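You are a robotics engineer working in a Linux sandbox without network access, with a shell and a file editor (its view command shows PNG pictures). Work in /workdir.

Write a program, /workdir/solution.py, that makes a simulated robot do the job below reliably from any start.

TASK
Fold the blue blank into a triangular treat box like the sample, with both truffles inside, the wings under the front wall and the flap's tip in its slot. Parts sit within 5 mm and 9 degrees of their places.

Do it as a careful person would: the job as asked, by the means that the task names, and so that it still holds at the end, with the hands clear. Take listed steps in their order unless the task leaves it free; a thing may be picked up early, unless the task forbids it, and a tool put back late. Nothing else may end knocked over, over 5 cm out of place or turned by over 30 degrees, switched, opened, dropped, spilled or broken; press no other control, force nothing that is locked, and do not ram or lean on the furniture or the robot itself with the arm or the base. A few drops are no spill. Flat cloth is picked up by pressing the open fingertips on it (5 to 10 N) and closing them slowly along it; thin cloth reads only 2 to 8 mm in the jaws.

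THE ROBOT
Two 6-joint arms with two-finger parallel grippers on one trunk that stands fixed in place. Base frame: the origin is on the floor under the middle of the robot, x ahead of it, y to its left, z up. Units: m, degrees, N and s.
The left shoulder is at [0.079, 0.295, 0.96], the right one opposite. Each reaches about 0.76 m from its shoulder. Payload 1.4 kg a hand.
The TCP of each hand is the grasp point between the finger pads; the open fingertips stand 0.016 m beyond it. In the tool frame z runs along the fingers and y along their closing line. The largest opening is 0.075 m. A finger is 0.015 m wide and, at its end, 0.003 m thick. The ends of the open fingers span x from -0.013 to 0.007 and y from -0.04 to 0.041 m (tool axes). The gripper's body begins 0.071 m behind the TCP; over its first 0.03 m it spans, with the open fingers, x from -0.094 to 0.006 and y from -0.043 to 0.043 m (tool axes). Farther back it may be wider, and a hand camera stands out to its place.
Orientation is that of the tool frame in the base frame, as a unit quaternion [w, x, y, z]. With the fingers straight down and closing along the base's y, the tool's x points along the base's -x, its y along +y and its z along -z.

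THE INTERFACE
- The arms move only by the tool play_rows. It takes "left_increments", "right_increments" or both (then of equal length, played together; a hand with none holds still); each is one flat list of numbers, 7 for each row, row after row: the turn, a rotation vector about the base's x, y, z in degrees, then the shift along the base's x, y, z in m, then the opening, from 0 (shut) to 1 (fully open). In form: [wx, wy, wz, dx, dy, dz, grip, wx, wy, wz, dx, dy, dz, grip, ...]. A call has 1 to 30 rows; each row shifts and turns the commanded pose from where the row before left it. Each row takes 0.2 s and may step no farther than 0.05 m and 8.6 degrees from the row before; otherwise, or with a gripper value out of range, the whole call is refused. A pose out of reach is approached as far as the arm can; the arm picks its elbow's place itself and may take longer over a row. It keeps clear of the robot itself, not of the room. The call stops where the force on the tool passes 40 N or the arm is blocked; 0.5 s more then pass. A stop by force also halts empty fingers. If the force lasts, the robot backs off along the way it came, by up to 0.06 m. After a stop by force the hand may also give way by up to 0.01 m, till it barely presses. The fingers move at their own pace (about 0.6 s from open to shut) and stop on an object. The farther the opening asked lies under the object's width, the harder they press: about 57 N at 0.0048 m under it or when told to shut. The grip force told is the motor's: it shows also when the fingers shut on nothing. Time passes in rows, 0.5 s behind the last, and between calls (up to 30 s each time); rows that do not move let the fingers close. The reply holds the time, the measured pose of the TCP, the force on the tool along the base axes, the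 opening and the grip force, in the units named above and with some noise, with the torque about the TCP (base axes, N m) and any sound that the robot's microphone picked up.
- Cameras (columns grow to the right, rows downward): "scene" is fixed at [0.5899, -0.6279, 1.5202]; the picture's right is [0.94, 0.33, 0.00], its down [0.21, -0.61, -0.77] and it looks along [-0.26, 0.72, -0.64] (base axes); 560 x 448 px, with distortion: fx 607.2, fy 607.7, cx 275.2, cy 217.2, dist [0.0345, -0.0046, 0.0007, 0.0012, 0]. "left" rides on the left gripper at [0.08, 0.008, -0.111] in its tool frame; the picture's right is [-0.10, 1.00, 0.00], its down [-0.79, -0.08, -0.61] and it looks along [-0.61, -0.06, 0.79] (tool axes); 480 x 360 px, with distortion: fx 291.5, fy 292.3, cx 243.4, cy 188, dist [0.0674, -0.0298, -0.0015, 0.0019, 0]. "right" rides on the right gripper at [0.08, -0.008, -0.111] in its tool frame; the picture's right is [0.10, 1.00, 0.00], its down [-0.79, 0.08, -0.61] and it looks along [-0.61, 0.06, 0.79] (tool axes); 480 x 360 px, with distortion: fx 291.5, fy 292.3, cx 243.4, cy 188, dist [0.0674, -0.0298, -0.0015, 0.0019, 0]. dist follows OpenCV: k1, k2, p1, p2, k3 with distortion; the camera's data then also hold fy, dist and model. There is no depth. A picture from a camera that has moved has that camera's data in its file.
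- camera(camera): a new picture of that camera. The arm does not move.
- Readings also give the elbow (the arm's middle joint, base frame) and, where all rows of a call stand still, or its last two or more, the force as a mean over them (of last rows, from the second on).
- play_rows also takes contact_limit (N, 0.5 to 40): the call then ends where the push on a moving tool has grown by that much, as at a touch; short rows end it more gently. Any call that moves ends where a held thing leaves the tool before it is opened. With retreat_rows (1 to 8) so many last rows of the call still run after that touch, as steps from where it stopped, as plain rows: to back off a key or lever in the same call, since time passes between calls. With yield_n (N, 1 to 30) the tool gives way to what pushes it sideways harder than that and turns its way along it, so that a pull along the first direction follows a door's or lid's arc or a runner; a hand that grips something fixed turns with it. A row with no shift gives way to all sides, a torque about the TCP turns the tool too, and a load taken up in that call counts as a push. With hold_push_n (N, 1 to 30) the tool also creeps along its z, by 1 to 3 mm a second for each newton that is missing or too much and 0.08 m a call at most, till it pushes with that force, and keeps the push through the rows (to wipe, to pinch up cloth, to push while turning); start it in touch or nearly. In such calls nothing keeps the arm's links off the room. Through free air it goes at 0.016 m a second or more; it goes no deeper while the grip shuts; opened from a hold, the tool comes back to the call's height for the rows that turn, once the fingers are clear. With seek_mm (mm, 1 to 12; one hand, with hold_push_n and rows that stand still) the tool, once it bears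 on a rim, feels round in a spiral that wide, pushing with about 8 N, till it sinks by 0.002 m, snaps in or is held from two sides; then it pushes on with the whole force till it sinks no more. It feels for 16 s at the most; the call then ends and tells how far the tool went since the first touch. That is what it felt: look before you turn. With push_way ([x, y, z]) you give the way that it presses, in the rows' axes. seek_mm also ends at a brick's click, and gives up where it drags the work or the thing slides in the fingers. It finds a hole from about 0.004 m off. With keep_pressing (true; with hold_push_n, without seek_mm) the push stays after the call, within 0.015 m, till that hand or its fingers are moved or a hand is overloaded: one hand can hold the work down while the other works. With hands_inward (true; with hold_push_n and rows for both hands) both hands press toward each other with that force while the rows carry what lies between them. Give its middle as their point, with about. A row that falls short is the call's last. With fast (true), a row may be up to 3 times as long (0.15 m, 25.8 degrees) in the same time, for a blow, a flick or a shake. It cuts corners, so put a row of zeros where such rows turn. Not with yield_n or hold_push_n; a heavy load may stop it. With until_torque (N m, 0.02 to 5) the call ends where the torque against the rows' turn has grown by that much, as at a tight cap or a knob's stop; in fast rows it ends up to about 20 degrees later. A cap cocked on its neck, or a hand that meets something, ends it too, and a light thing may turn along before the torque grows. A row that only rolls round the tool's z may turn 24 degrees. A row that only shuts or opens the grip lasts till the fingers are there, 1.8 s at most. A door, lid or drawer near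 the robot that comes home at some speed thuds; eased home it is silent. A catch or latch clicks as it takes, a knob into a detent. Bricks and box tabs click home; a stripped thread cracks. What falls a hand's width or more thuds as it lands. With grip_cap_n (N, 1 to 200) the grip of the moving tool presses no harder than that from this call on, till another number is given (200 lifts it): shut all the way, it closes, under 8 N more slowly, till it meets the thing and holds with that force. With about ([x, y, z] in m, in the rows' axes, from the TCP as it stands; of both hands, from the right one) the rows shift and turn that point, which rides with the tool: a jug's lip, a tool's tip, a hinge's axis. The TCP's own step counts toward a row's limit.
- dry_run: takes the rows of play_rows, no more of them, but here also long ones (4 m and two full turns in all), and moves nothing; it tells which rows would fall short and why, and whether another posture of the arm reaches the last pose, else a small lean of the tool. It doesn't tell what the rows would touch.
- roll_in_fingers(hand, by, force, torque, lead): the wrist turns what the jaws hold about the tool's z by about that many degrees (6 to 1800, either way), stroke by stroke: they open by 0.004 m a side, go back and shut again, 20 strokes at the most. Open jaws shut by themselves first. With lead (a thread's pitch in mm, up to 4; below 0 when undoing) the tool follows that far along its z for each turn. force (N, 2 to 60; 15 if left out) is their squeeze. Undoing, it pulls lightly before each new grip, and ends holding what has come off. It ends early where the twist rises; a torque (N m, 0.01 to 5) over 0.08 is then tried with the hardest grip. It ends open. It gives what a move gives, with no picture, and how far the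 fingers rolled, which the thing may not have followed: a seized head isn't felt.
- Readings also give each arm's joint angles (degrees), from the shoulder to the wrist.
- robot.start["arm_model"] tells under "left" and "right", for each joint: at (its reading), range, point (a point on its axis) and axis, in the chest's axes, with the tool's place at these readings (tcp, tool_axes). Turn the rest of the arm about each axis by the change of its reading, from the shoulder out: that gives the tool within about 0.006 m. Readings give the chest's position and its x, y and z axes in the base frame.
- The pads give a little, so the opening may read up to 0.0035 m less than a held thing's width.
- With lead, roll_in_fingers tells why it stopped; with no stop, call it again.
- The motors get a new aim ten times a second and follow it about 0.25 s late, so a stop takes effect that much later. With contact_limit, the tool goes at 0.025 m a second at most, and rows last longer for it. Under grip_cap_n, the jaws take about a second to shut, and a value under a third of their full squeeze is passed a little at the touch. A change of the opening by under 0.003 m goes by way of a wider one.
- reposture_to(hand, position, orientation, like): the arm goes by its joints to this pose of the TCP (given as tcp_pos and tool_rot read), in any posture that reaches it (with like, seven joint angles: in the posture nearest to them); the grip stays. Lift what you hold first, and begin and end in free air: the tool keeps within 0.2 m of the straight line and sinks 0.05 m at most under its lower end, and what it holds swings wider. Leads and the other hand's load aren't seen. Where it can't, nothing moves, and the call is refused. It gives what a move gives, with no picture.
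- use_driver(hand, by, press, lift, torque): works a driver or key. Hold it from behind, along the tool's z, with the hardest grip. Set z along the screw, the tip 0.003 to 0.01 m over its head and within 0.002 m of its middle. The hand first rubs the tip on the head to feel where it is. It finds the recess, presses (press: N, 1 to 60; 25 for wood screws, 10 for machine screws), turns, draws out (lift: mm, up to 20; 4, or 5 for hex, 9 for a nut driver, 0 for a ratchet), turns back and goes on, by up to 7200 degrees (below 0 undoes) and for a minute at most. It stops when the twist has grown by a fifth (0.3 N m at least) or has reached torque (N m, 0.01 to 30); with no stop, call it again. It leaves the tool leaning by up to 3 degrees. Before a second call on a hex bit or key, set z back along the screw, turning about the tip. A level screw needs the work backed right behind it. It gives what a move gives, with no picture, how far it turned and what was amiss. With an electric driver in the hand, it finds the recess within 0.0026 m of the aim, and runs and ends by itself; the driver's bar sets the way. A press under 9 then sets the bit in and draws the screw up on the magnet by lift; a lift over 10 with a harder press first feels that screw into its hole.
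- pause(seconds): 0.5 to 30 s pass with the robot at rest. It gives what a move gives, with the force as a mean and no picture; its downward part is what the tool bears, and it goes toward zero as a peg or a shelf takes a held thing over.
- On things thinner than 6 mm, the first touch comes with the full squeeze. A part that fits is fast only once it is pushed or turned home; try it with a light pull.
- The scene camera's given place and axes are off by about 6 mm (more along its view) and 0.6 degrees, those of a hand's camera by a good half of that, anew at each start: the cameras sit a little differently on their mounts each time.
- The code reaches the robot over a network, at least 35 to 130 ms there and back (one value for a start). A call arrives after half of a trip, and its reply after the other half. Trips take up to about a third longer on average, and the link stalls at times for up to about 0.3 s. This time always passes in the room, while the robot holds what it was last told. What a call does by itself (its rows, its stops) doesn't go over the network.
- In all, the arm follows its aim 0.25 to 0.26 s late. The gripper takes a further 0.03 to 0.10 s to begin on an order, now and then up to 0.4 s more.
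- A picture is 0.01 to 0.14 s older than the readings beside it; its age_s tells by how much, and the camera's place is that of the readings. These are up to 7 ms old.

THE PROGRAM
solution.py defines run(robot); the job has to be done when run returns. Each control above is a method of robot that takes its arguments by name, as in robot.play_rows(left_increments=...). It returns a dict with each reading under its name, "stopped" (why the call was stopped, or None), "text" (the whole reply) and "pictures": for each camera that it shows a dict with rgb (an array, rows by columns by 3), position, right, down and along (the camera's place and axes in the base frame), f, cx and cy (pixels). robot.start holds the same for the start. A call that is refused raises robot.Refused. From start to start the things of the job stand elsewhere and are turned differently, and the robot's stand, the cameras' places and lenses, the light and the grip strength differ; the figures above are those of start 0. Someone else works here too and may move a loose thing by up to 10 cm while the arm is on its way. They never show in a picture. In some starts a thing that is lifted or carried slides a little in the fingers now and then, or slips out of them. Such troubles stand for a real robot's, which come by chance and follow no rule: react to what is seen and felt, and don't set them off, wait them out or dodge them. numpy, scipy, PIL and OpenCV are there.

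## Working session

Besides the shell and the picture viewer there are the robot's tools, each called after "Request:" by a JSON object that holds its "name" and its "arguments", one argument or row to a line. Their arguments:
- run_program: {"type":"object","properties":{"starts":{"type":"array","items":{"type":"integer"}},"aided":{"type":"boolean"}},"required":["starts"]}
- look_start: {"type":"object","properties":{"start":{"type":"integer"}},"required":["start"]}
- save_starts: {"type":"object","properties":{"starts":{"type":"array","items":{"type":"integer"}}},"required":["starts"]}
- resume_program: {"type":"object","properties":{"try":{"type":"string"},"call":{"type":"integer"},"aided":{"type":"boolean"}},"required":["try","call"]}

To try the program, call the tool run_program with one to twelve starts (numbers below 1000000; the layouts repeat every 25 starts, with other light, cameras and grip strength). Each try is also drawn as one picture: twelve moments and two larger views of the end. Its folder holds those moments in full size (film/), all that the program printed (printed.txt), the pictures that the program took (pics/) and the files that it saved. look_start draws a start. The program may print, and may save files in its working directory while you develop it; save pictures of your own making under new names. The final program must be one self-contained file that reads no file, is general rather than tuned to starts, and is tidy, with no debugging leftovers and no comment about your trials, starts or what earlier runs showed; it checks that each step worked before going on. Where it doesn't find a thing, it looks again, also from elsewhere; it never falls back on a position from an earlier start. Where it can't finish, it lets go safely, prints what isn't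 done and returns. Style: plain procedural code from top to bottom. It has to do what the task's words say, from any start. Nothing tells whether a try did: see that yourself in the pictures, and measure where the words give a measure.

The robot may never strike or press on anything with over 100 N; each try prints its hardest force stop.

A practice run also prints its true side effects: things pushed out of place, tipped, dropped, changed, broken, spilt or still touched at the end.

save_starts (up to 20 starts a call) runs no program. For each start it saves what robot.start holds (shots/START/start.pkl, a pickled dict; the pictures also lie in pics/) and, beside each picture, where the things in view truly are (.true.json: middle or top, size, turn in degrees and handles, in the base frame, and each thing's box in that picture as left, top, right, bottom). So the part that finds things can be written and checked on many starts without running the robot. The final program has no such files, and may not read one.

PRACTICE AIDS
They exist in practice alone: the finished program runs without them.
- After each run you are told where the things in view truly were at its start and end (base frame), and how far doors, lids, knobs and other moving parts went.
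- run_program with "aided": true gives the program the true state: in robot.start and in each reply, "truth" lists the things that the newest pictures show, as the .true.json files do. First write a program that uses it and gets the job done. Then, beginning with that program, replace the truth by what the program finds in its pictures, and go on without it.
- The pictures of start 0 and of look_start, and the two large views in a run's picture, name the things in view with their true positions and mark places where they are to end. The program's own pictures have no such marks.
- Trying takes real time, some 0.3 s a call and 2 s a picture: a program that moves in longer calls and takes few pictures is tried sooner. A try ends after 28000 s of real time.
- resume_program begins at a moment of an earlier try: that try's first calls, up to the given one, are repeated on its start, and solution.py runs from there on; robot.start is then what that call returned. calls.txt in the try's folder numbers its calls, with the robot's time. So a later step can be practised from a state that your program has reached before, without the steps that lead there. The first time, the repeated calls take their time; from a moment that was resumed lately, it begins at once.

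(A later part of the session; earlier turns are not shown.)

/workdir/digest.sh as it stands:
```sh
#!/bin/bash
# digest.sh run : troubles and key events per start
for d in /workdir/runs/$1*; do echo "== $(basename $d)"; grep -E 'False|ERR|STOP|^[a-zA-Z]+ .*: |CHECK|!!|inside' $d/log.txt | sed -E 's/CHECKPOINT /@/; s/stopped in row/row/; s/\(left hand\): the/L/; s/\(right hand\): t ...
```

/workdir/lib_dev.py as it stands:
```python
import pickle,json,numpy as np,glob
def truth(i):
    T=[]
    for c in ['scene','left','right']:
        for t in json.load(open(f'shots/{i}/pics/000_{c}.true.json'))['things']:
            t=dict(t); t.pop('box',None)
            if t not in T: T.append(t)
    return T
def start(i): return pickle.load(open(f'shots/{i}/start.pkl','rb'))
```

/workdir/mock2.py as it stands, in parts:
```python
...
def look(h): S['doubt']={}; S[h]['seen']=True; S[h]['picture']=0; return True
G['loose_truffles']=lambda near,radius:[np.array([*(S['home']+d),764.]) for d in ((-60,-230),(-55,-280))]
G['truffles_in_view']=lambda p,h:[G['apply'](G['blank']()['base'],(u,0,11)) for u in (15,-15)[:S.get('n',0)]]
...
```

Request:
{"name": "run_program", "arguments": {
  "starts": [13,14,15,16,18,20,21,22],
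  "aided": true
}}

```text
start 13: the program ran to its end; ended at 880 s after 560 calls; force stops 0; side effects: none; picture: runs/081_start13/film.png
truly, at the start (base frame, m): blue box blank middle [0.461, 0.222, 0.751], turned 30.0 degrees; gold truffle middle [0.485, 0.013, 0.764], turned -92.0 degrees; gold truffle middle [0.483, -0.045, 0.764], turned -92.0 degrees; blue box blank left end middle [0.401, 0.188, 0.751], turned to 0.0 degrees (shut 90.0, open 0.0); blue box blank flap middle [0.4, 0.33, 0.751], turned to 0.0 degrees (shut 120.0, open 0.0); blue box blank back middle [0.426, 0.284, 0.751], turned to 0.0 degrees (shut 120.0, open 0.0); blue box blank tip middle [0.384, 0.357, 0.751], turned to 0.0 degrees (shut 90.0, open 0.0); blue box blank left wing middle [0.402, 0.159, 0.751], turned to 0.0 degrees (shut 90.0, open 0.0); ruler middle [0.47, -0.43, 0.751], turned -10.0 degrees; blue box blank front middle [0.495, 0.162, 0.751], turned to 0.0 degrees (shut 120.0, open 0.0); blue box blank right end middle [0.521, 0.257, 0.751], turned to 0.0 degrees (shut 90.0, open 0.0); blue box blank right wing middle [0.545, 0.24, 0.751], turned to 0.0 degrees (shut 90.0, open 0.0); truffle dish middle [0.484, -0.016, 0.754], turned -92.0 degrees; kitchen scale tare button middle [0.654, -0.465, 0.769], slid to -0.0 (shut 0.0, open 0.002); finished sample box middle [0.53, 0.526, 0.782], turned -82.0 degrees
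truly, at the end (base frame, m): blue box blank middle [0.446, 0.201, 0.751], turned -27.0 degrees; ruler middle [0.47, -0.43, 0.751], turned -10.0 degrees; blue box blank left end middle [0.403, 0.224, 0.77], turned to 94.4 degrees (shut 90.0, open 0.0); blue box blank back middle [0.453, 0.216, 0.782], turned to 120.6 degrees (shut 120.0, open 0.0); blue box blank flap middle [0.441, 0.192, 0.798], turned to 118.0 degrees (shut 120.0, open 0.0); finished sample box middle [0.53, 0.526, 0.782], turned -82.0 degrees; blue box blank front middle [0.437, 0.185, 0.78], turned to 119.3 degrees (shut 120.0, open 0.0); blue box blank right end middle [0.491, 0.179, 0.77], turned to 88.8 degrees (shut 90.0, open 0.0); kitchen scale tare button middle [0.654, -0.465, 0.769], slid to -0.0 (shut 0.0, open 0.002); kitchen scale middle [0.74, -0.41, 0.759], turned -90.0 degrees
truly, parts that move: blue box blank left end turns from 90 (shut) to 0 (open) degrees: 0 at the start, 0 to 166.1 on the way, 94.4 at the end; blue box blank flap turns from 120 (shut) to 0 (open) degrees: 0 at the start, -15 to 118 on the way, 118 at the end; blue box blank back turns from 120 (shut) to 0 (open) degrees: 0 at the start, 0 to 120.6 on the way, 120.6 at the end; blue box blank tip turns from 90 (shut) to 0 (open) degrees: 0 at the start, 0 to 172 on the way, 98.3 at the end; blue box blank left wing turns from 90 (shut) to 0 (open) degrees: 0 at the start, -2.3 to 155 on the way, 86.4 at the end; blue box blank front turns from 120 (shut) to 0 (open) degrees: 0 at the start, 0 to 119.3 on the way, 119.3 at the end; blue box blank right end turns from 90 (shut) to 0 (open) degrees: 0 at the start, 0 to 166.6 on the way, 88.8 at the end; blue box blank right wing turns from 90 (shut) to 0 (open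) degrees: 0 at the start, -5.5 to 153.9 on the way, 89.1 at the end
The box is shut with both truffles inside.

start 14: the program ran to its end; ended at 867 s after 536 calls; force stops 0; side effects: none; picture: runs/081_start14/film.png
truly, at the start (base frame, m): blue box blank middle [0.488, 0.209, 0.751], turned 36.0 degrees; gold truffle middle [0.467, 0.011, 0.764], turned -106.0 degrees; gold truffle middle [0.451, -0.045, 0.764], turned -106.0 degrees; ruler middle [0.42, -0.43, 0.751], turned -10.0 degrees; blue box blank flap middle [0.415, 0.309, 0.751], turned to 0.0 degrees (shut 120.0, open 0.0); blue box blank tip middle [0.397, 0.334, 0.751], turned to 0.0 degrees (shut 90.0, open 0.0); blue box blank back middle [0.446, 0.266, 0.751], turned to 0.0 degrees (shut 120.0, open 0.0); blue box blank left end middle [0.432, 0.168, 0.751], turned to 0.0 degrees (shut 90.0, open 0.0); blue box blank left wing middle [0.437, 0.139, 0.751], turned to 0.0 degrees (shut 90.0, open 0.0); blue box blank right end middle [0.544, 0.25, 0.751], turned to 0.0 degrees (shut 90.0, open 0.0); blue box blank front middle [0.529, 0.153, 0.751], turned to 0.0 degrees (shut 120.0, open 0.0); blue box blank right wing middle [0.57, 0.236, 0.751], turned to 0.0 degrees (shut 90.0, open 0.0); kitchen scale tare button middle [0.604, -0.465, 0.769], slid to -0.0 (shut 0.0, open 0.002); truffle dish middle [0.459, -0.017, 0.754], turned -106.0 degrees; finished sample box middle [0.443, 0.552, 0.782], turned -94.0 degrees; base of the mint box middle [0.673, 0.243, 0.774], turned to -0.0 degrees (shut 0.0, open 19.0)
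truly, at the end (base frame, m): blue box blank middle [0.465, 0.183, 0.751], turned -19.0 degrees; ruler middle [0.42, -0.43, 0.751], turned -10.0 degrees; blue box blank left end middle [0.419, 0.2, 0.77], turned to 93.2 degrees (shut 90.0, open 0.0); blue box blank back middle [0.47, 0.199, 0.782], turned to 120.5 degrees (shut 120.0, open 0.0); blue box blank flap middle [0.461, 0.174, 0.798], turned to 120.8 degrees (shut 120.0, open 0.0); blue box blank front middle [0.459, 0.167, 0.78], turned to 120.4 degrees (shut 120.0, open 0.0); kitchen scale tare button middle [0.604, -0.465, 0.769], slid to -0.0 (shut 0.0, open 0.002); kitchen scale middle [0.69, -0.41, 0.759], turned -90.0 degrees; base of the mint box middle [0.673, 0.243, 0.774], turned to -0.0 degrees (shut 0.0, open 19.0); taped front base flap of the blue box middle [0.699, 0.311, 0.77], turned to 0.1 degrees (shut 90.0, open 0.0); back base flap of the blue box middle [0.699, 0.344, 0.754], turned to -0.1 degrees (shut 90.0, open 0.0); left base tab of the blue box middle [0.725, 0.35, 0.767], turned to 90.2 degrees (shut 90.0, open 0.0); right base tab of the blue box middle [0.725, 0.304, 0.774], turned to 90.0 degrees (shut 90.0, open 0.0); front of the mint box middle [0.696, 0.221, 0.78], turned to -0.0 degrees (shut 0.0, open 19.0); left side of the mint box middle [0.706, 0.256, 0.766], turned to 0.0 degrees (shut 0.0, open 19.0); left side of the blue box middle [0.748, 0.362, 0.774], turned to 1.6 degrees (shut -95.0, open 0.0)
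truly, parts that move: blue box blank flap turns from 120 (shut) to 0 (open) degrees: 0 at the start, -33.3 to 120.8 on the way, 120.8 at the end; blue box blank tip turns from 90 (shut) to 0 (open) degrees: 0 at the start, 0 to 172 on the way, 87.9 at the end; blue box blank back turns from 120 (shut) to 0 (open) degrees: 0 at the start, 0 to 120.6 on the way, 120.5 at the end; blue box blank left end turns from 90 (shut) to 0 (open) degrees: 0 at the start, 0 to 167.1 on the way, 93.2 at the end; blue box blank left wing turns from 90 (shut) to 0 (open) degrees: 0 at the start, -6.1 to 142.5 on the way, 88.2 at the end; blue box blank right end turns from 90 (shut) to 0 (open) degrees: 0 at the start, 0 to 166.7 on the way, 92.2 at the end; blue box blank front turns from 120 (shut) to 0 (open) degrees: 0 at the start, 0 to 120.4 on the way, 120.4 at the end; blue box blank right wing turns from 90 (shut) to 0 (open) degrees: 0 at the start, -5.4 to 155.1 on the way, 88.8 at the end
The box is shut with both truffles inside.

start 15: the program ran to its end; ended at 1030 s after 638 calls; force stops 0; side effects: none; picture: runs/081_start15/film.png
truly, at the start (base frame, m): blue box blank middle [0.554, 0.16, 0.751], turned 37.0 degrees; gold truffle middle [0.533, -0.103, 0.764], turned -104.0 degrees; gold truffle middle [0.52, -0.159, 0.764], turned -104.0 degrees; blue box blank tip middle [0.459, 0.284, 0.751], turned to 0.0 degrees (shut 90.0, open 0.0); blue box blank flap middle [0.478, 0.259, 0.751], turned to 0.0 degrees (shut 120.0, open 0.0); blue box blank back middle [0.51, 0.217, 0.751], turned to 0.0 degrees (shut 120.0, open 0.0); blue box blank left end middle [0.498, 0.118, 0.751], turned to 0.0 degrees (shut 90.0, open 0.0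); blue box blank left wing middle [0.504, 0.089, 0.751], turned to 0.0 degrees (shut 90.0, open 0.0); blue box blank right end middle [0.608, 0.202, 0.751], turned to 0.0 degrees (shut 90.0, open 0.0); blue box blank front middle [0.595, 0.105, 0.751], turned to 0.0 degrees (shut 120.0, open 0.0); ruler middle [0.52, -0.53, 0.751], turned -10.0 degrees; blue box blank right wing middle [0.635, 0.189, 0.751], turned to 0.0 degrees (shut 90.0, open 0.0); finished sample box middle [0.586, 0.443, 0.782], turned -67.0 degrees; truffle dish middle [0.526, -0.131, 0.754], turned -104.0 degrees
truly, at the end (base frame, m): blue box blank middle [0.486, 0.111, 0.751], turned 5.0 degrees; gold truffle middle [0.509, 0.099, 0.761], turned 60.0 degrees; gold truffle middle [0.492, 0.124, 0.762], turned 52.0 degrees; blue box blank tip middle [0.481, 0.163, 0.862], turned to 92.5 degrees (shut 90.0, open 0.0); blue box blank flap middle [0.481, 0.169, 0.836], turned to 22.3 degrees (shut 120.0, open 0.0); finished sample box middle [0.586, 0.443, 0.782], turned -67.0 degrees; ruler middle [0.52, -0.53, 0.751], turned -10.0 degrees; blue box blank back middle [0.482, 0.158, 0.785], turned to 70.6 degrees (shut 120.0, open 0.0); blue box blank left end middle [0.438, 0.107, 0.77], turned to 93.8 degrees (shut 90.0, open 0.0); blue box blank left wing middle [0.45, 0.089, 0.778], turned to 83.1 degrees (shut 90.0, open 0.0); blue box blank right end middle [0.539, 0.116, 0.77], turned to 81.7 degrees (shut 90.0, open 0.0); blue box blank right wing middle [0.532, 0.096, 0.78], turned to 81.6 degrees (shut 90.0, open 0.0); blue box blank front middle [0.491, 0.06, 0.781], turned to 62.7 degrees (shut 120.0, open 0.0); truffle dish middle [0.526, -0.131, 0.754], turned -104.0 degrees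; long blue card offcut middle [0.711, 0.421, 0.75], its own corners [[0.685, 0.473, 0.75], [0.71, 0.383, 0.75], [0.736, 0.406, 0.75], [0.736, 0.406, 0.75]], 100% lying open; kitchen scale tare button middle [0.704, -0.565, 0.769], slid to -0.0 (shut 0.0, open 0.002)
truly, parts that move: blue box blank tip turns from 90 (shut) to 0 (open) degrees: 0 at the start, 0 to 172 on the way, 92.5 at the end; blue box blank flap turns from 120 (shut) to 0 (open) degrees: 0 at the start, -24.3 to 43.7 on the way, 22.3 at the end; blue box blank back turns from 120 (shut) to 0 (open) degrees: 0 at the start, 0 to 120.8 on the way, 70.6 at the end; blue box blank left end turns from 90 (shut) to 0 (open) degrees: 0 at the start, 0 to 166.5 on the way, 93.8 at the end; blue box blank left wing turns from 90 (shut) to 0 (open) degrees: 0 at the start, -4.4 to 154.3 on the way, 83.1 at the end; blue box blank right end turns from 90 (shut) to 0 (open) degrees: 0 at the start, 0 to 166.7 on the way, 81.7 at the end; blue box blank front turns from 120 (shut) to 0 (open) degrees: 0 at the start, 0 to 117.9 on the way, 62.7 at the end; blue box blank right wing turns from 90 (shut) to 0 (open) degrees: 0 at the start, -5.8 to 153.1 on the way, 81.6 at the end
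The box is not finished; stopped while shutting the box: it did not work in 3 tries.

start 16: the program ran to its end; ended at 784 s after 497 calls; force stops 1, the hardest at 40 N; side effects: none; picture: runs/081_start16/film.png
truly, at the start (base frame, m): blue box blank middle [0.501, 0.081, 0.751], turned 1.0 degrees; gold truffle middle [0.47, -0.118, 0.764], turned 166.0 degrees; gold truffle middle [0.445, -0.159, 0.764], turned -98.0 degrees; truffle dish middle [0.449, -0.13, 0.754], turned -98.0 degrees; blue box blank left wing middle [0.419, 0.054, 0.751], turned to 0.0 degrees (shut 90.0, open 0.0); blue box blank front middle [0.502, 0.012, 0.751], turned to 0.0 degrees (shut 120.0, open 0.0); finished sample box middle [0.511, 0.407, 0.782], turned -74.0 degrees; blue box blank left end middle [0.431, 0.081, 0.751], turned to 0.0 degrees (shut 90.0, open 0.0); blue box blank right wing middle [0.583, 0.056, 0.751], turned to 0.0 degrees (shut 90.0, open 0.0); blue box blank tip middle [0.498, 0.237, 0.751], turned to 0.0 degrees (shut 90.0, open 0.0); blue box blank right end middle [0.57, 0.083, 0.751], turned to 0.0 degrees (shut 90.0, open 0.0); blue box blank flap middle [0.499, 0.205, 0.751], turned to 0.0 degrees (shut 120.0, open 0.0); blue box blank back middle [0.5, 0.152, 0.751], turned to 0.0 degrees (shut 120.0, open 0.0)
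truly, at the end (base frame, m): blue box blank middle [0.481, 0.07, 0.751], turned -31.0 degrees; finished sample box middle [0.511, 0.407, 0.782], turned -74.0 degrees; ruler middle [0.47, -0.58, 0.751], turned -10.0 degrees; truffle dish middle [0.449, -0.13, 0.754], turned -98.0 degrees; blue box blank left end middle [0.44, 0.096, 0.77], turned to 93.6 degrees (shut 90.0, open 0.0); long blue card offcut middle [0.661, 0.371, 0.75], its own corners [[0.635, 0.423, 0.75], [0.66, 0.332, 0.75], [0.686, 0.356, 0.75], [0.686, 0.356, 0.75]], 100% lying open; blue box blank back middle [0.49, 0.085, 0.782], turned to 120.6 degrees (shut 120.0, open 0.0); blue box blank flap middle [0.476, 0.061, 0.798], turned to 117.5 degrees (shut 120.0, open 0.0); blue box blank front middle [0.472, 0.055, 0.78], turned to 119.3 degrees (shut 120.0, open 0.0); kitchen scale tare button middle [0.654, -0.615, 0.769], slid to -0.0 (shut 0.0, open 0.002); blue box blank right wing middle [0.505, 0.035, 0.778], turned to 87.6 degrees (shut 90.0, open 0.0); blue box blank right end middle [0.524, 0.045, 0.77], turned to 92.0 degrees (shut 90.0, open 0.0)
truly, parts that move: blue box blank left wing turns from 90 (shut) to 0 (open) degrees: 0 at the start, -11 to 154.8 on the way, 86.8 at the end; blue box blank front turns from 120 (shut) to 0 (open) degrees: 0 at the start, 0 to 119.7 on the way, 119.3 at the end; blue box blank left end turns from 90 (shut) to 0 (open) degrees: 0 at the start, 0 to 167.8 on the way, 93.6 at the end; blue box blank right wing turns from 90 (shut) to 0 (open) degrees: 0 at the start, -4.9 to 154.1 on the way, 87.6 at the end; blue box blank tip turns from 90 (shut) to 0 (open) degrees: 0 at the start, 0 to 172 on the way, 96.1 at the end; blue box blank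 right end turns from 90 (shut) to 0 (open) degrees: 0 at the start, 0 to 166.5 on the way, 92 at the end; blue box blank flap turns from 120 (shut) to 0 (open) degrees: 0 at the start, -15.5 to 117.5 on the way, 117.5 at the end; blue box blank back turns from 120 (shut) to 0 (open) degrees: 0 at the start, 0 to 120.6 on the way, 120.6 at the end
The box is shut with both truffles inside.

start 18: the program ran to its end; ended at 985 s after 612 calls; force stops 0; side effects: none; picture: runs/081_start18/film.png
truly, at the start (base frame, m): blue box blank middle [0.523, 0.042, 0.751], turned 5.0 degrees; gold truffle middle [0.515, -0.201, 0.764], turned -98.0 degrees; gold truffle middle [0.496, -0.293, 0.764], turned 64.0 degrees; ruler middle [0.47, -0.63, 0.751], turned -10.0 degrees; finished sample box middle [0.553, 0.325, 0.782], turned -58.0 degrees; blue box blank tip middle [0.509, 0.196, 0.751], turned to 0.0 degrees (shut 90.0, open 0.0); blue box blank flap middle [0.512, 0.165, 0.751], turned to 0.0 degrees (shut 120.0, open 0.0); kitchen scale tare button middle [0.654, -0.665, 0.769], slid to -0.0 (shut 0.0, open 0.002); blue box blank back middle [0.517, 0.113, 0.751], turned to 0.0 degrees (shut 120.0, open 0.0); long blue card offcut middle [0.661, 0.321, 0.75], its own corners [[0.635, 0.373, 0.75], [0.66, 0.282, 0.75], [0.686, 0.306, 0.75], [0.686, 0.306, 0.75]], 100% lying open; truffle dish middle [0.506, -0.25, 0.754], turned -109.0 degrees
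truly, at the end (base frame, m): blue box blank middle [0.5, 0.045, 0.751], turned -28.0 degrees; finished sample box middle [0.553, 0.325, 0.782], turned -58.0 degrees; truffle dish middle [0.506, -0.25, 0.754], turned -109.0 degrees; ruler middle [0.47, -0.63, 0.751], turned -10.0 degrees; long blue card offcut middle [0.661, 0.321, 0.75], its own corners [[0.635, 0.373, 0.75], [0.66, 0.282, 0.75], [0.686, 0.306, 0.75], [0.686, 0.306, 0.75]], 100% lying open; blue card snippet middle [0.684, -0.37, 0.75], turned -70.0 degrees; blue box blank left end middle [0.456, 0.068, 0.77], turned to 92.3 degrees (shut 90.0, open 0.0); blue box blank back middle [0.507, 0.059, 0.782], turned to 120.6 degrees (shut 120.0, open 0.0); blue box blank flap middle [0.495, 0.035, 0.798], turned to 118.2 degrees (shut 120.0, open 0.0); blue box blank front middle [0.491, 0.028, 0.78], turned to 119.3 degrees (shut 120.0, open 0.0); kitchen scale tare button middle [0.654, -0.665, 0.769], slid to -0.0 (shut 0.0, open 0.002); strip of glue dots on the roll middle [0.752, -0.39, 0.763], turned to -0.0 degrees (shut 45.0, open -60.0)
truly, parts that move: blue box blank tip turns from 90 (shut) to 0 (open) degrees: 0 at the start, 0 to 172 on the way, 97.6 at the end; blue box blank flap turns from 120 (shut) to 0 (open) degrees: 0 at the start, -14.7 to 118.2 on the way, 118.2 at the end; kitchen scale tare button slides from 0 (shut) to 2 (open) mm: -0 at the start, -0 to -0 on the way, -0 at the end; blue box blank back turns from 120 (shut) to 0 (open) degrees: 0 at the start, 0 to 120.6 on the way, 120.6 at the end; strip of glue dots on the roll turns from 45 (shut) to -60 (open) degrees: -0 at the start, -0 to -0 on the way, -0 at the end; blue box blank left end turns from 90 (shut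) to 0 (open) degrees: 0 at the start, 0 to 167.1 on the way, 92.3 at the end; blue box blank left wing turns from 90 (shut) to 0 (open) degrees: 0 at the start, -7.3 to 154.7 on the way, 87.4 at the end; blue box blank front turns from 120 (shut) to 0 (open) degrees: 0 at the start, 0 to 120.4 on the way, 119.3 at the end
The box is shut with both truffles inside.

start 20: the program ran to its end; ended at 825 s after 511 calls; force stops 0; side effects: none; picture: runs/081_start20/film.png
truly, at the start (base frame, m): blue box blank middle [0.555, 0.146, 0.751], turned 6.0 degrees; gold truffle middle [0.469, -0.09, 0.764], turned -86.0 degrees; gold truffle middle [0.473, -0.148, 0.764], turned -86.0 degrees; blue box blank left end middle [0.486, 0.139, 0.751], turned to 0.0 degrees (shut 90.0, open 0.0); blue box blank left wing middle [0.475, 0.112, 0.751], turned to 0.0 degrees (shut 90.0, open 0.0); truffle dish middle [0.471, -0.119, 0.754], turned -86.0 degrees; blue box blank back middle [0.548, 0.217, 0.751], turned to 0.0 degrees (shut 120.0, open 0.0); blue box blank flap middle [0.543, 0.27, 0.751], turned to 0.0 degrees (shut 120.0, open 0.0); blue box blank tip middle [0.54, 0.301, 0.751], turned to 0.0 degrees (shut 90.0, open 0.0); blue box blank front middle [0.562, 0.077, 0.751], turned to 0.0 degrees (shut 120.0, open 0.0); blue box blank right end middle [0.624, 0.153, 0.751], turned to 0.0 degrees (shut 90.0, open 0.0); blue box blank right wing middle [0.639, 0.128, 0.751], turned to 0.0 degrees (shut 90.0, open 0.0); finished sample box middle [0.584, 0.413, 0.782], turned -90.0 degrees; base of the mint box middle [0.723, 0.143, 0.774], turned to -0.0 degrees (shut 0.0, open 19.0); right side of the mint box middle [0.727, 0.108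, 0.766], turned to 0.0 degrees (shut 0.0, open 19.0); front of the mint box middle [0.746, 0.121, 0.78], turned to -0.0 degrees (shut 0.0, open 19.0)
truly, at the end (base frame, m): blue box blank middle [0.497, 0.155, 0.751], turned -26.0 degrees; ruler middle [0.47, -0.53, 0.751], turned -10.0 degrees; finished sample box middle [0.584, 0.413, 0.782], turned -90.0 degrees; blue box blank left end middle [0.453, 0.177, 0.77], turned to 93.9 degrees (shut 90.0, open 0.0); blue box blank back middle [0.504, 0.17, 0.782], turned to 120.6 degrees (shut 120.0, open 0.0); blue box blank flap middle [0.492, 0.146, 0.798], turned to 118.0 degrees (shut 120.0, open 0.0); blue box blank front middle [0.488, 0.139, 0.78], turned to 119.3 degrees (shut 120.0, open 0.0); truffle dish middle [0.471, -0.119, 0.754], turned -86.0 degrees; blue box blank right end middle [0.541, 0.134, 0.77], turned to 93.0 degrees (shut 90.0, open 0.0); kitchen scale tare button middle [0.654, -0.565, 0.769], slid to -0.0 (shut 0.0, open 0.002)
truly, parts that move: blue box blank left end turns from 90 (shut) to 0 (open) degrees: 0 at the start, 0 to 165.9 on the way, 93.9 at the end; blue box blank left wing turns from 90 (shut) to 0 (open) degrees: 0 at the start, -2.5 to 153.9 on the way, 86.6 at the end; blue box blank back turns from 120 (shut) to 0 (open) degrees: 0 at the start, 0 to 120.6 on the way, 120.6 at the end; blue box blank flap turns from 120 (shut) to 0 (open) degrees: 0 at the start, -14.5 to 118 on the way, 118 at the end; blue box blank tip turns from 90 (shut) to 0 (open) degrees: 0 at the start, 0 to 172 on the way, 97.6 at the end; blue box blank front turns from 120 (shut) to 0 (open) degrees: 0 at the start, 0 to 119.3 on the way, 119.3 at the end; blue box blank right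 end turns from 90 (shut) to 0 (open) degrees: 0 at the start, 0 to 167.2 on the way, 93 at the end; blue box blank right wing turns from 90 (shut) to 0 (open) degrees: 0 at the start, -7.2 to 154 on the way, 87.1 at the end
The box is shut with both truffles inside.

start 21: the program ran to its end; ended at 777 s after 500 calls; force stops 1, the hardest at 40 N; side effects: none; picture: runs/081_start21/film.png
truly, at the start (base frame, m): blue box blank middle [0.474, 0.194, 0.751], turned 12.0 degrees; gold truffle middle [0.445, -0.05, 0.764], turned -36.0 degrees; gold truffle middle [0.449, -0.126, 0.764], turned -93.0 degrees; ruler middle [0.42, -0.48, 0.751], turned -10.0 degrees; blue box blank tip middle [0.442, 0.346, 0.751], turned to 0.0 degrees (shut 90.0, open 0.0); blue box blank flap middle [0.448, 0.316, 0.751], turned to 0.0 degrees (shut 120.0, open 0.0); finished sample box middle [0.529, 0.477, 0.782], turned -110.0 degrees; blue box blank back middle [0.459, 0.264, 0.751], turned to 0.0 degrees (shut 120.0, open 0.0); kitchen scale tare button middle [0.604, -0.515, 0.769], slid to -0.0 (shut 0.0, open 0.002); blue box blank left end middle [0.406, 0.18, 0.751], turned to 0.0 degrees (shut 90.0, open 0.0); blue box blank left wing middle [0.399, 0.152, 0.751], turned to 0.0 degrees (shut 90.0, open 0.0); long blue card offcut middle [0.611, 0.471, 0.75], its own corners [[0.585, 0.523, 0.75], [0.61, 0.432, 0.75], [0.636, 0.456, 0.75], [0.636, 0.456, 0.75]], 100% lying open
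truly, at the end (base frame, m): blue box blank middle [0.463, 0.172, 0.751], turned -28.0 degrees; ruler middle [0.42, -0.48, 0.751], turned -10.0 degrees; finished sample box middle [0.529, 0.477, 0.782], turned -110.0 degrees; blue box blank left end middle [0.42, 0.195, 0.77], turned to 93.1 degrees (shut 90.0, open 0.0); blue box blank back middle [0.471, 0.187, 0.782], turned to 120.6 degrees (shut 120.0, open 0.0); blue box blank flap middle [0.458, 0.163, 0.798], turned to 117.8 degrees (shut 120.0, open 0.0); blue box blank front middle [0.455, 0.156, 0.78], turned to 119.4 degrees (shut 120.0, open 0.0); long blue card offcut middle [0.611, 0.471, 0.75], its own corners [[0.585, 0.523, 0.75], [0.61, 0.432, 0.75], [0.636, 0.456, 0.75], [0.636, 0.456, 0.75]], 100% lying open; kitchen scale tare button middle [0.604, -0.515, 0.769], slid to -0.0 (shut 0.0, open 0.002); truffle dish middle [0.451, -0.097, 0.754], turned -93.0 degrees; kitchen scale middle [0.69, -0.46, 0.759], turned -90.0 degrees; floral paper triangle middle [0.708, 0.441, 0.75], its own corners [[0.671, 0.455, 0.75], [0.709, 0.401, 0.75], [0.709, 0.401, 0.75], [0.745, 0.467, 0.75]], 100% lying open; back base flap of the blue box middle [0.699, 0.294, 0.754], turned to -0.1 degrees (shut 90.0, open 0.0); taped front base flap of the blue box middle [0.699, 0.261, 0.77], turned to 0.1 degrees (shut 90.0, open 0.0); base of the mint box middle [0.673, 0.193, 0.774], turned to -0.0 degrees (shut 0.0, open 19.0); left base tab of the blue box middle [0.725, 0.3, 0.767], turned to 90.2 degrees (shut 90.0, open 0.0)
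truly, parts that move: blue box blank tip turns from 90 (shut) to 0 (open) degrees: 0 at the start, 0 to 164.3 on the way, 90 at the end; blue box blank flap turns from 120 (shut) to 0 (open) degrees: 0 at the start, -25.8 to 117.8 on the way, 117.8 at the end; blue box blank back turns from 120 (shut) to 0 (open) degrees: 0 at the start, 0 to 120.6 on the way, 120.6 at the end; kitchen scale tare button slides from 0 (shut) to 2 (open) mm: -0 at the start, -0 to -0 on the way, -0 at the end; blue box blank left end turns from 90 (shut) to 0 (open) degrees: 0 at the start, 0 to 167.4 on the way, 93.1 at the end; blue box blank left wing turns from 90 (shut) to 0 (open) degrees: 0 at the start, -9.2 to 156.3 on the way, 87.1 at the end; strip of glue dots on the roll turns from 45 (shut) to -60 (open) degrees: -0 at the start, -0 to -0 on the way, -0 at the end; blue box blank front turns from 120 (shut) to 0 (open) degrees: 0 at the start, 0 to 119.4 on the way, 119.4 at the end
The box is shut with both truffles inside.

start 22: the program ran to its end; ended at 812 s after 519 calls; force stops 0; side effects: none; picture: runs/081_start22/film.png
truly, at the start (base frame, m): blue box blank middle [0.48, 0.201, 0.751], turned -25.0 degrees; gold truffle middle [0.503, -0.043, 0.764], turned -109.0 degrees; gold truffle middle [0.506, -0.092, 0.764], turned 47.0 degrees; blue box blank left wing middle [0.394, 0.211, 0.751], turned to 0.0 degrees (shut 90.0, open 0.0); blue box blank left end middle [0.417, 0.23, 0.751], turned to 0.0 degrees (shut 90.0, open 0.0); ruler middle [0.47, -0.48, 0.751], turned -10.0 degrees; blue box blank front middle [0.452, 0.138, 0.751], turned to 0.0 degrees (shut 120.0, open 0.0); blue box blank back middle [0.51, 0.266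, 0.751], turned to 0.0 degrees (shut 120.0, open 0.0); blue box blank right end middle [0.543, 0.173, 0.751], turned to 0.0 degrees (shut 90.0, open 0.0); blue box blank right wing middle [0.544, 0.143, 0.751], turned to 0.0 degrees (shut 90.0, open 0.0); blue box blank flap middle [0.532, 0.314, 0.751], turned to 0.0 degrees (shut 120.0, open 0.0); blue box blank tip middle [0.545, 0.343, 0.751], turned to 0.0 degrees (shut 90.0, open 0.0); truffle dish middle [0.493, -0.07, 0.754], turned -109.0 degrees; kitchen scale tare button middle [0.654, -0.515, 0.769], slid to -0.0 (shut 0.0, open 0.002)
truly, at the end (base frame, m): blue box blank middle [0.46, 0.186, 0.751], turned -27.0 degrees; ruler middle [0.47, -0.48, 0.751], turned -10.0 degrees; finished sample box middle [0.501, 0.5, 0.782], turned -94.0 degrees; blue box blank left end middle [0.417, 0.209, 0.77], turned to 93.1 degrees (shut 90.0, open 0.0); blue box blank back middle [0.468, 0.201, 0.782], turned to 120.6 degrees (shut 120.0, open 0.0); blue box blank flap middle [0.455, 0.177, 0.798], turned to 117.5 degrees (shut 120.0, open 0.0); blue box blank front middle [0.452, 0.17, 0.78], turned to 119.3 degrees (shut 120.0, open 0.0); blue box blank right end middle [0.503, 0.165, 0.77], turned to 94.4 degrees (shut 90.0, open 0.0); kitchen scale tare button middle [0.654, -0.515, 0.769], slid to -0.0 (shut 0.0, open 0.002); truffle dish middle [0.493, -0.07, 0.754], turned -109.0 degrees
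truly, parts that move: blue box blank left wing turns from 90 (shut) to 0 (open) degrees: 0 at the start, -7.1 to 153.3 on the way, 87 at the end; blue box blank left end turns from 90 (shut) to 0 (open) degrees: 0 at the start, 0 to 167.1 on the way, 93.1 at the end; blue box blank front turns from 120 (shut) to 0 (open) degrees: 0 at the start, 0 to 119.3 on the way, 119.3 at the end; blue box blank back turns from 120 (shut) to 0 (open) degrees: 0 at the start, 0 to 120.6 on the way, 120.6 at the end; blue box blank right end turns from 90 (shut) to 0 (open) degrees: 0 at the start, 0 to 166.8 on the way, 94.4 at the end; blue box blank right wing turns from 90 (shut) to 0 (open) degrees: 0 at the start, -5.4 to 154.6 on the way, 86.4 at the end; blue box blank flap turns from 120 (shut) to 0 (open) degrees: 0 at the start, -27.4 to 117.5 on the way, 117.5 at the end; blue box blank tip turns from 90 (shut) to 0 (open) degrees: 0 at the start, 0 to 172 on the way, 92.3 at the end
The box is shut with both truffles inside.
```

```bash
cd /workdir; sed -i 's/lambda near,radius:/lambda near,radius,floor=4:/; s/lambda near, radius:/lambda near, radius, floor=4:/' mock2.py; grep -n loose_truffles mock2.py; for s in 13 14 15 16 18 20 21 22; do echo "== $s"; grep -E 'tip=|CHECKPOINT (tip|filled)' runs/081_start$s/log.txt | sed -E 's/^ *([A-Za-z]+) .*(tip=[0-9-]+).*/\1 \2/; s/CHECKPOINT /@/' | tr '\n' ';'; echo; done; ./digest.sh 081 | grep -v '^L[lr] ' | cut -c1-200
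```

```text
29:G['loose_truffles']=lambda near,radius,floor=4:[np.array([*(S['home']+d),764.]) for d in ((-60,-230),(-55,-280))]
== 13
pinched tip=16;rolled tip=111;Ll tip=59;scooped tip=172;Ll tip=99;pinched tip=101;rolled tip=92;@tip 343;swept tip=140;Ll tip=98;@filled 516;
== 14
Ll tip=1;pinched tip=18;rolled tip=125;Ll tip=66;scooped tip=172;Ll tip=98;pinched tip=100;rolled tip=89;@tip 383;swept tip=78;Ll tip=88;@filled 492;
== 15
pinched tip=20;rolled tip=129;Ll tip=68;scooped tip=172;Ll tip=96;pinched tip=98;rolled tip=87;@tip 422;Ll tip=93;@filled 552;
== 16
pinched tip=16;rolled tip=128;Ll tip=68;scooped tip=172;Ll tip=97;rolled tip=92;Ll tip=90;@tip 339;swept tip=95;@filled 446;
== 18
pinched tip=18;rolled tip=129;Ll tip=69;scooped tip=172;Ll tip=98;rolled tip=91;@tip 416;swept tip=95;Ll tip=98;@filled 559;
== 20
pinched tip=18;rolled tip=128;Ll tip=67;scooped tip=172;Ll tip=98;rolled tip=90;@tip 336;swept tip=95;Ll tip=98;@filled 465;
== 21
pinched tip=17;rolled tip=125;Ll tip=66;scooped tip=164;Ll tip=90;@tip 329;@filled 453;
== 22
pinched tip=17;rolled tip=120;Ll tip=64;scooped tip=172;Ll tip=97;rolled tip=89;@tip 348;swept tip=87;Ll tip=92;@filled 474;
== 081_start13
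@found 9 @ends 182 
 inside [([10.1, 8.3, 11.5])] 0 
 STOP 471 row 4 R held thing left the tool; the comma 0.0747 0.0 
putting the truffles in: row 4 R held thing left the tool  
 inside [([ 9.6, 7.6, 11.5])] 0 
 inside [([-9.3, 3.5, 11.5]), ([12. , 10.8, 11.5])] 0 @filled 516 
 !! 545 heard: click 
The box is shut with both truffles inside. 
== 081_start14
@found 9 
folding the ends: the fingers missed the right end @ends 219 
 inside [([11.2, 2. , 11.5])] 0 
 inside [([13.7, 1.3, 11.5]), ([-12.1, 19.8, 11.5])] 0 @filled 492 
 !! 525 heard: click 
The box is shut with both truffles inside. 
== 081_start15
@found 9 
 STOP 70 row 7 L held thing left the tool 0.0488 3.0 
folding the ends: the blank is not where it was 
folding the ends: the fingers did not get around the right end 
 inside [([14.5, -3.2, 11.5])] 0 
 inside [([15. , -0.5, 11.5]), ([10. , 28.8, 11.5])] 0 @filled 552 
shutting the box: the fingers missed the left end 
shutting the box: the blank is not where it was 
The box is not finished; stopped while shutting the box: it did not work in 3 tries. 
== 081_start16
@found 9 
 STOP 62 row 3 L held thing left the tool 0.0498 0.0 @ends 172 @wings 240 @raised 270 @tip 339 @front 357 
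 inside [([11.1, -6.4, 11.5])] 0 
 inside [([11. , -6.1, 11.5]), ([-9.5, 3.9, 11.5])] 0 @filled 446 
 STOP 450 row 8 R force on the tool passed its limit 0.0749 0.1 
shutting the box: row 8 R force on the tool passed its limit at 40 N (the readings are from after the stop)  
 !! 484 heard: click 
The box is shut with both truffles inside. 
== 081_start18
@found 9 @ends 157 
folding the right wing: the fingers did not get around the left end 
 !! 230 left hand out of reach, approached as far as the arm can: row 1 (row 1: the arm can't take that pose f 
folding the left wing: short of its aim 
folding the left wing: the fingers missed the left wing 
folding the left wing: the fingers missed the left wing 
folding the left wing: the fingers missed the left wing 
folding the left wing: the fingers missed the left wing 
folding the left wing: the fingers missed the left wing 
 inside [([-9.7, 4.6, 11.5])] 0 
 inside [([ 9.5, 3.2, 11.5]), ([-8.7, 10.2, 11.5])] 0 @filled 559 
shutting the box: the blank is not where it was 
 !! 600 heard: click 
The box is shut with both truffles inside. 
== 081_start20
@found 9 @ends 162 
 inside [([18.1, 3.5, 11.5])] 0 
 inside [([18.2, 3.1, 11.5]), ([-8.7, 9.3, 11.5])] 0 @filled 465 
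 !! 499 heard: click 
The box is shut with both truffles inside. 
== 081_start21
@found 9 
 STOP 38 row 1 L force on the tool passed its limit a 0.06 0.0 
folding the ends: row 1 L force on the tool passed its limit at 40 N (the readings are from after the stop)  @ends 189 
 inside [([11.3, 6. , 11.5])] 0 
 inside [([11.7, 5.6, 11.5]), ([-10.1, 5.6, 11.5])] 0 @filled 453 
 !! 485 heard: click 
The box is shut with both truffles inside. 
== 081_start22
@found 9 @ends 191 @wings 255 @raised 286 
 inside [([ 9.3, 8.6, 11.5])] 0 
 inside [([ 8.4, 8. , 11.5]), ([-13.6, 9. , 11.5])] 0 @filled 474 
 !! 504 heard: click 
The box is shut with both truffles inside. 
```

```bash
cd /workdir; sed -n '/CHECKPOINT filled/,$p' runs/081_start15/log.txt | cut -c1-200 | head -60
```

```text
CHECKPOINT filled 552
Lr 555 True 122/134 b2.2  j [-1.2  0.4 -0.1] [487 167 -21] T 497 155 -23  ERR flap+6
Ll 558 True 93/106 b7.9  j [-0.6  0.8  0.4] [487 166 -21] T 497 155 -23  ERR flap+4
  before 565 w 0.0 f 41.1 F [ 0.1 -0.6  2. ] tip [90.7  1.  69.5] T 497 155 -23 
  pushed L [ 8.1  7.9 87.6] [ 8.9  0.  96.2] R [56.7 -0.  12.5] 567 w 74.7 f 0.1 F [-6.3 -5.2  0.8] tip [55.6 -0.1 18.9] T 500 158 -24 front=36 back=90 flap=-5
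  pushed L [-1.2  4.6 61.5] [-3.6  0.  69.9] R [47.  -0.  22.9] 569 w 74.7 f 0.1 F [-5.  -4.4  2.4] tip [44.6  0.3 31.1] T 501 161 -23 t1 front=46 back=101
  pushed L [-8.2  2.4 47.9] [-7.7  0.  44.4] R [24.1 -0.  32.9] 571 w 74.5 f 0.1 F [-6.  -5.6  0.7] tip [18.9  0.6 45.1] T 506 169 -23 front=63 back=121
  pushed L [-14.2   2.   44.7] [-11.1   0.   34.3] R [-1.2 -0.  35.8] 573 w 74.7 f 0.1 F [-6.4 -6.7  0. ] tip [-8.7 -1.5 50.2] T 504 164 -23 front=94
  pushed L [-22.4   2.1  40.8] [-17.4   0.   31.6] R [-14.6  -0.   31.2] 575 w 74.7 f 0.0 F [-8.8 -8.2  1.4] tip [-25.3  -1.2  51.1] T 500 154 -24 front=116 flap=-12 Rwing=91 Lwing=85
  spread 577 w 57.8 f 0.0 F [ 8.5  8.  -0.5] tip [-28.3   4.9  50.9] T 496 149 -23 front=118 flap=-0 Rwing=92
  flap 579 w 32.8 f 0.2 F [5.9 5.4 6.9] tip [-33.7   3.   59.7] T 497 148 -22 flap=14
  home 581 w 30.0 f 0.6 F [ 3.4  5.6 13.5] tip [-34.4   2.2  57.3] T 498 148 -22 flap=30
  home 583 w 26.0 f 0.8 F [ 1.8  5.  12.9] tip [-35.9   1.9  57. ] T 498 148 -22 flap=36
  home 585 w 23.5 f 1.1 F [-0.8  3.6 12.4] tip [-36.4   1.4  57. ] T 499 148 -22 flap=41
  home 587 w 19.8 f 1.6 F [-0.9  4.7 12.7] tip [-38.3   0.9  57.5] T 499 148 -22 flap=42
  home 589 w 16.0 f 1.5 F [-1.4  2.9 14.2] tip [-39.    0.6  57.7] T 500 148 -22 
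Ll 595 False 8/61 b8.3 x2 j [0. 0. 0.] [487 166 -21] T 496 137 -12 front=67 back=74 flap=22 Rwing=82 Lwing=83 ERR front+53 back+46 flap+38
Ll 597 False 19/37 b8.8 x2 j [0. 0. 0.] [487 166 -21] T 486 111 5 back=71 ERR front+53 back+49 flap+38
Ll 599 False 22/81 b8.5 x2 j [0. 0. 0.] [487 166 -21] T 486 111 5  ERR front+53 back+49 flap+38
Ll 601 True 76/81 b2.4 x2 j [ 75.1 134.5  -0.2] [485  60   9] T 486 111 5  ERR front+56 back-36 flap+37 Rend+10
Ll 603 True 66/85 b16.0 x2 j [ -3.8 -10.7  -3.4] [500  63   3] T 486 111 5  ERR front+51 back-36 flap+41 Rend+10
  around 608 w 23.5 f 0.0 F [-3.4  2.  -0.7] tip [ -2.  -11.3  31.3] T 486 111 5 front=63
  pinched 610 w 0.0 f 41.2 F [-2.6  1.6 -0.1] tip [ -2.  -11.2  31.5] T 486 111 5 
shutting the box: the fingers missed the left end
Ll 615 False 29/53 b11.0 x2 j [0. 0. 0.] [500  63   3] T 486 111 5  ERR front+55 back-36 flap+41 Rend+10
Ll 617 False 26/95 b12.5 x2 j [0. 0. 0.] [500  63   3] T 486 111 5  ERR front+55 back-36 flap+41 Rend+10
Ll 619 False 34/73 b12.1 x2 j [0. 0. 0.] [500  63   3] T 486 111 5  ERR front+55 back-36 flap+41 Rend+10
Ll 621 True 70/93 b8.4 x2 j [ 22.5 -38.8   0. ] [492 109  11] T 486 111 5  ERR front+44 back-28 flap+41 Rend+22 Lend+16
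Ll 623 False 14/54 b13.3 x2 j [0. 0. 0.] [492 109  11] T 486 111 5  ERR front+44 back-28 flap+41 Rend+22 Lend+16
shutting the box: the blank is not where it was
Ll 628 False 35/91 b13.7 x2 j [0. 0. 0.] [492 109  11] T 486 111 5  ERR front+44 back-28 flap+41 Rend+22 Lend+16
Ll 630 False 44/144 b16.1 x2 j [0. 0. 0.] [492 109  11] T 486 111 5  ERR front+44 back-28 flap+41 Rend+22 Lend+16
Ll 632 False 76/145 b13.3 x2 j [0. 0. 0.] [492 109  11] T 486 111 5  ERR front+44 back-28 flap+41 Rend+22 Lend+16
Ll 634 False 63/80 b12.3 x2 j [0. 0. 0.] [492 109  11] T 486 111 5  ERR front+44 back-28 flap+41 Rend+22 Lend+16
Ll 636 True 95/104 b7.7 x2 j [ 282.6 -135.7    0.8] [501 139 187] T 486 111 5  ERR front+36 back-15 flap+44 Rend+19
The box is not finished; stopped while shutting the box: it did not work in 3 tries.
```

```bash
cd /workdir; for s in 13 18 20 14; do echo == $s; sed -n '/CHECKPOINT front/,/CHECKPOINT back/p' runs/081_start$s/log.txt | grep -E 'before|swept|pinned|tip=' | cut -c1-170; done; cat pic.py; ls runs/081_start13/pics | head -5
```

```text
== 13
  pinned 407 w 0.0 f 0.1 F [-1.  -2.  10.2] tip [ -2.6 -22.4  -2.9] T 436 196 -25 
  before 415 w 0.0 f 41.1 F [-0.1 -0.2 -2.5] tip [122.2  -1.2  25.8] T 436 196 -26 
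  swept 417 w 0.0 f 40.1 F [ 4.6  5.6 -1.5] tip [-13.1   0.4  58.9] T 436 196 -26 back=106 flap=-15 tip=140
Ll 423 True 164/165 b2.4  j [ 1.1 -0.7  0.5] [439 191 -26] T 435 195 -26 back=52 flap=-6 tip=98 ERR flap+7
== 18
  pinned 481 w 0.0 f 29.5 F [-3.2 -3.8  9.9] tip [  1.9 -18.5  -1.8] T 497 37 -24 
  before 489 w 0.0 f 39.5 F [ 7.3  1.1 -1.6] tip [123.   -2.5  30.2] T 497 38 -24 
  swept 491 w 0.0 f 38.9 F [ 7.1  3.2 -2.5] tip [-11.3   4.   62.4] T 497 38 -24 back=101 flap=-15 tip=95
Ll 497 True 182/182 b2.5  j [-0.7 -0.9 -0.4] [492  37 -24] T 497 38 -24 back=50 flap=-1 tip=98 
== 20
  pinned 384 w 0.0 f 0.1 F [-3.9 -4.  11.8] tip [ -4.4 -22.6  -3.9] T 490 149 -25 
  before 392 w 0.0 f 42.4 F [-6.8 -0.3  0.5] tip [120.5   0.9  25.9] T 490 149 -25 
  swept 394 w 0.0 f 42.1 F [ 6.   5.7 -3. ] tip [-9.2 -3.1 51.5] T 490 149 -25 back=103 flap=-14 tip=95
Ll 400 True 170/171 b3.1  j [ 2.3  2.3 -0.2] [482 145 -26] T 487 147 -26 back=51 flap=-2 tip=98 
== 14
  pinned 416 w 0.0 f 0.0 F [-3.7 -5.1 10.6] tip [ -3.  -19.7  -3.3] T 453 177 -19 
  before 423 w 0.0 f 36.9 F [5.  1.9 0.2] tip [122.5   0.7  26.9] T 453 178 -19 
  swept 425 w 0.0 f 37.5 F [ 5.1  7.3 -1.9] tip [-15.8   2.4  49.9] T 453 178 -19 back=109 flap=-33 tip=78
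Ll 431 True 153/176 b2.2  j [-0.9 -1.9  0.6] [438 183 -19] T 453 178 -19 back=54 flap=-13 tip=88 ERR flap+11
import sys,glob,cv2,numpy as np
# pic.py run cols scale call...
run=sorted(glob.glob('runs/'+sys.argv[1]+'*'))[-1]
f=[x for x in sorted(glob.glob(run+'/pics/*.png'),key=lambda x:int(x.split('/')[-1].split('_')[0])) if '/000_' not in x]
calls=[int(l.split()[0]) for l in open(run+'/calls.txt') if l.strip().endswith('camera')]
m=dict(zip(calls[::-1],f[::-1]))
cols=int(sys.argv[2]); sc=float(sys.argv[3]); W,H=int(480*sc),int(360*sc); ims=[]
for c in map(int,sys.argv[4:]):
    im=cv2.resize(cv2.imread(m[c]),(W,H),interpolation=cv2.INTER_CUBIC if sc>1 else cv2.INTER_AREA)
    cv2.putText(im,str(c),(3,14),0,0.5,(0,255,255),1); ims.append(im)
while len(ims)%cols: ims.append(ims[0]*0)
cv2.imwrite('a.png',np.vstack([np.hstack(ims[i:i+cols]) for i in range(0,len(ims),cols)]))
000_left.json
000_left.png
000_right.json
000_right.png
000_scene.json
```

```bash
cd /workdir; python pic.py 081_start13 2 1 417 423; cp a.png b.png; python pic.py 081_start15 3 0.8 565 575 577 579 583 589
```

```text
(no output)
```

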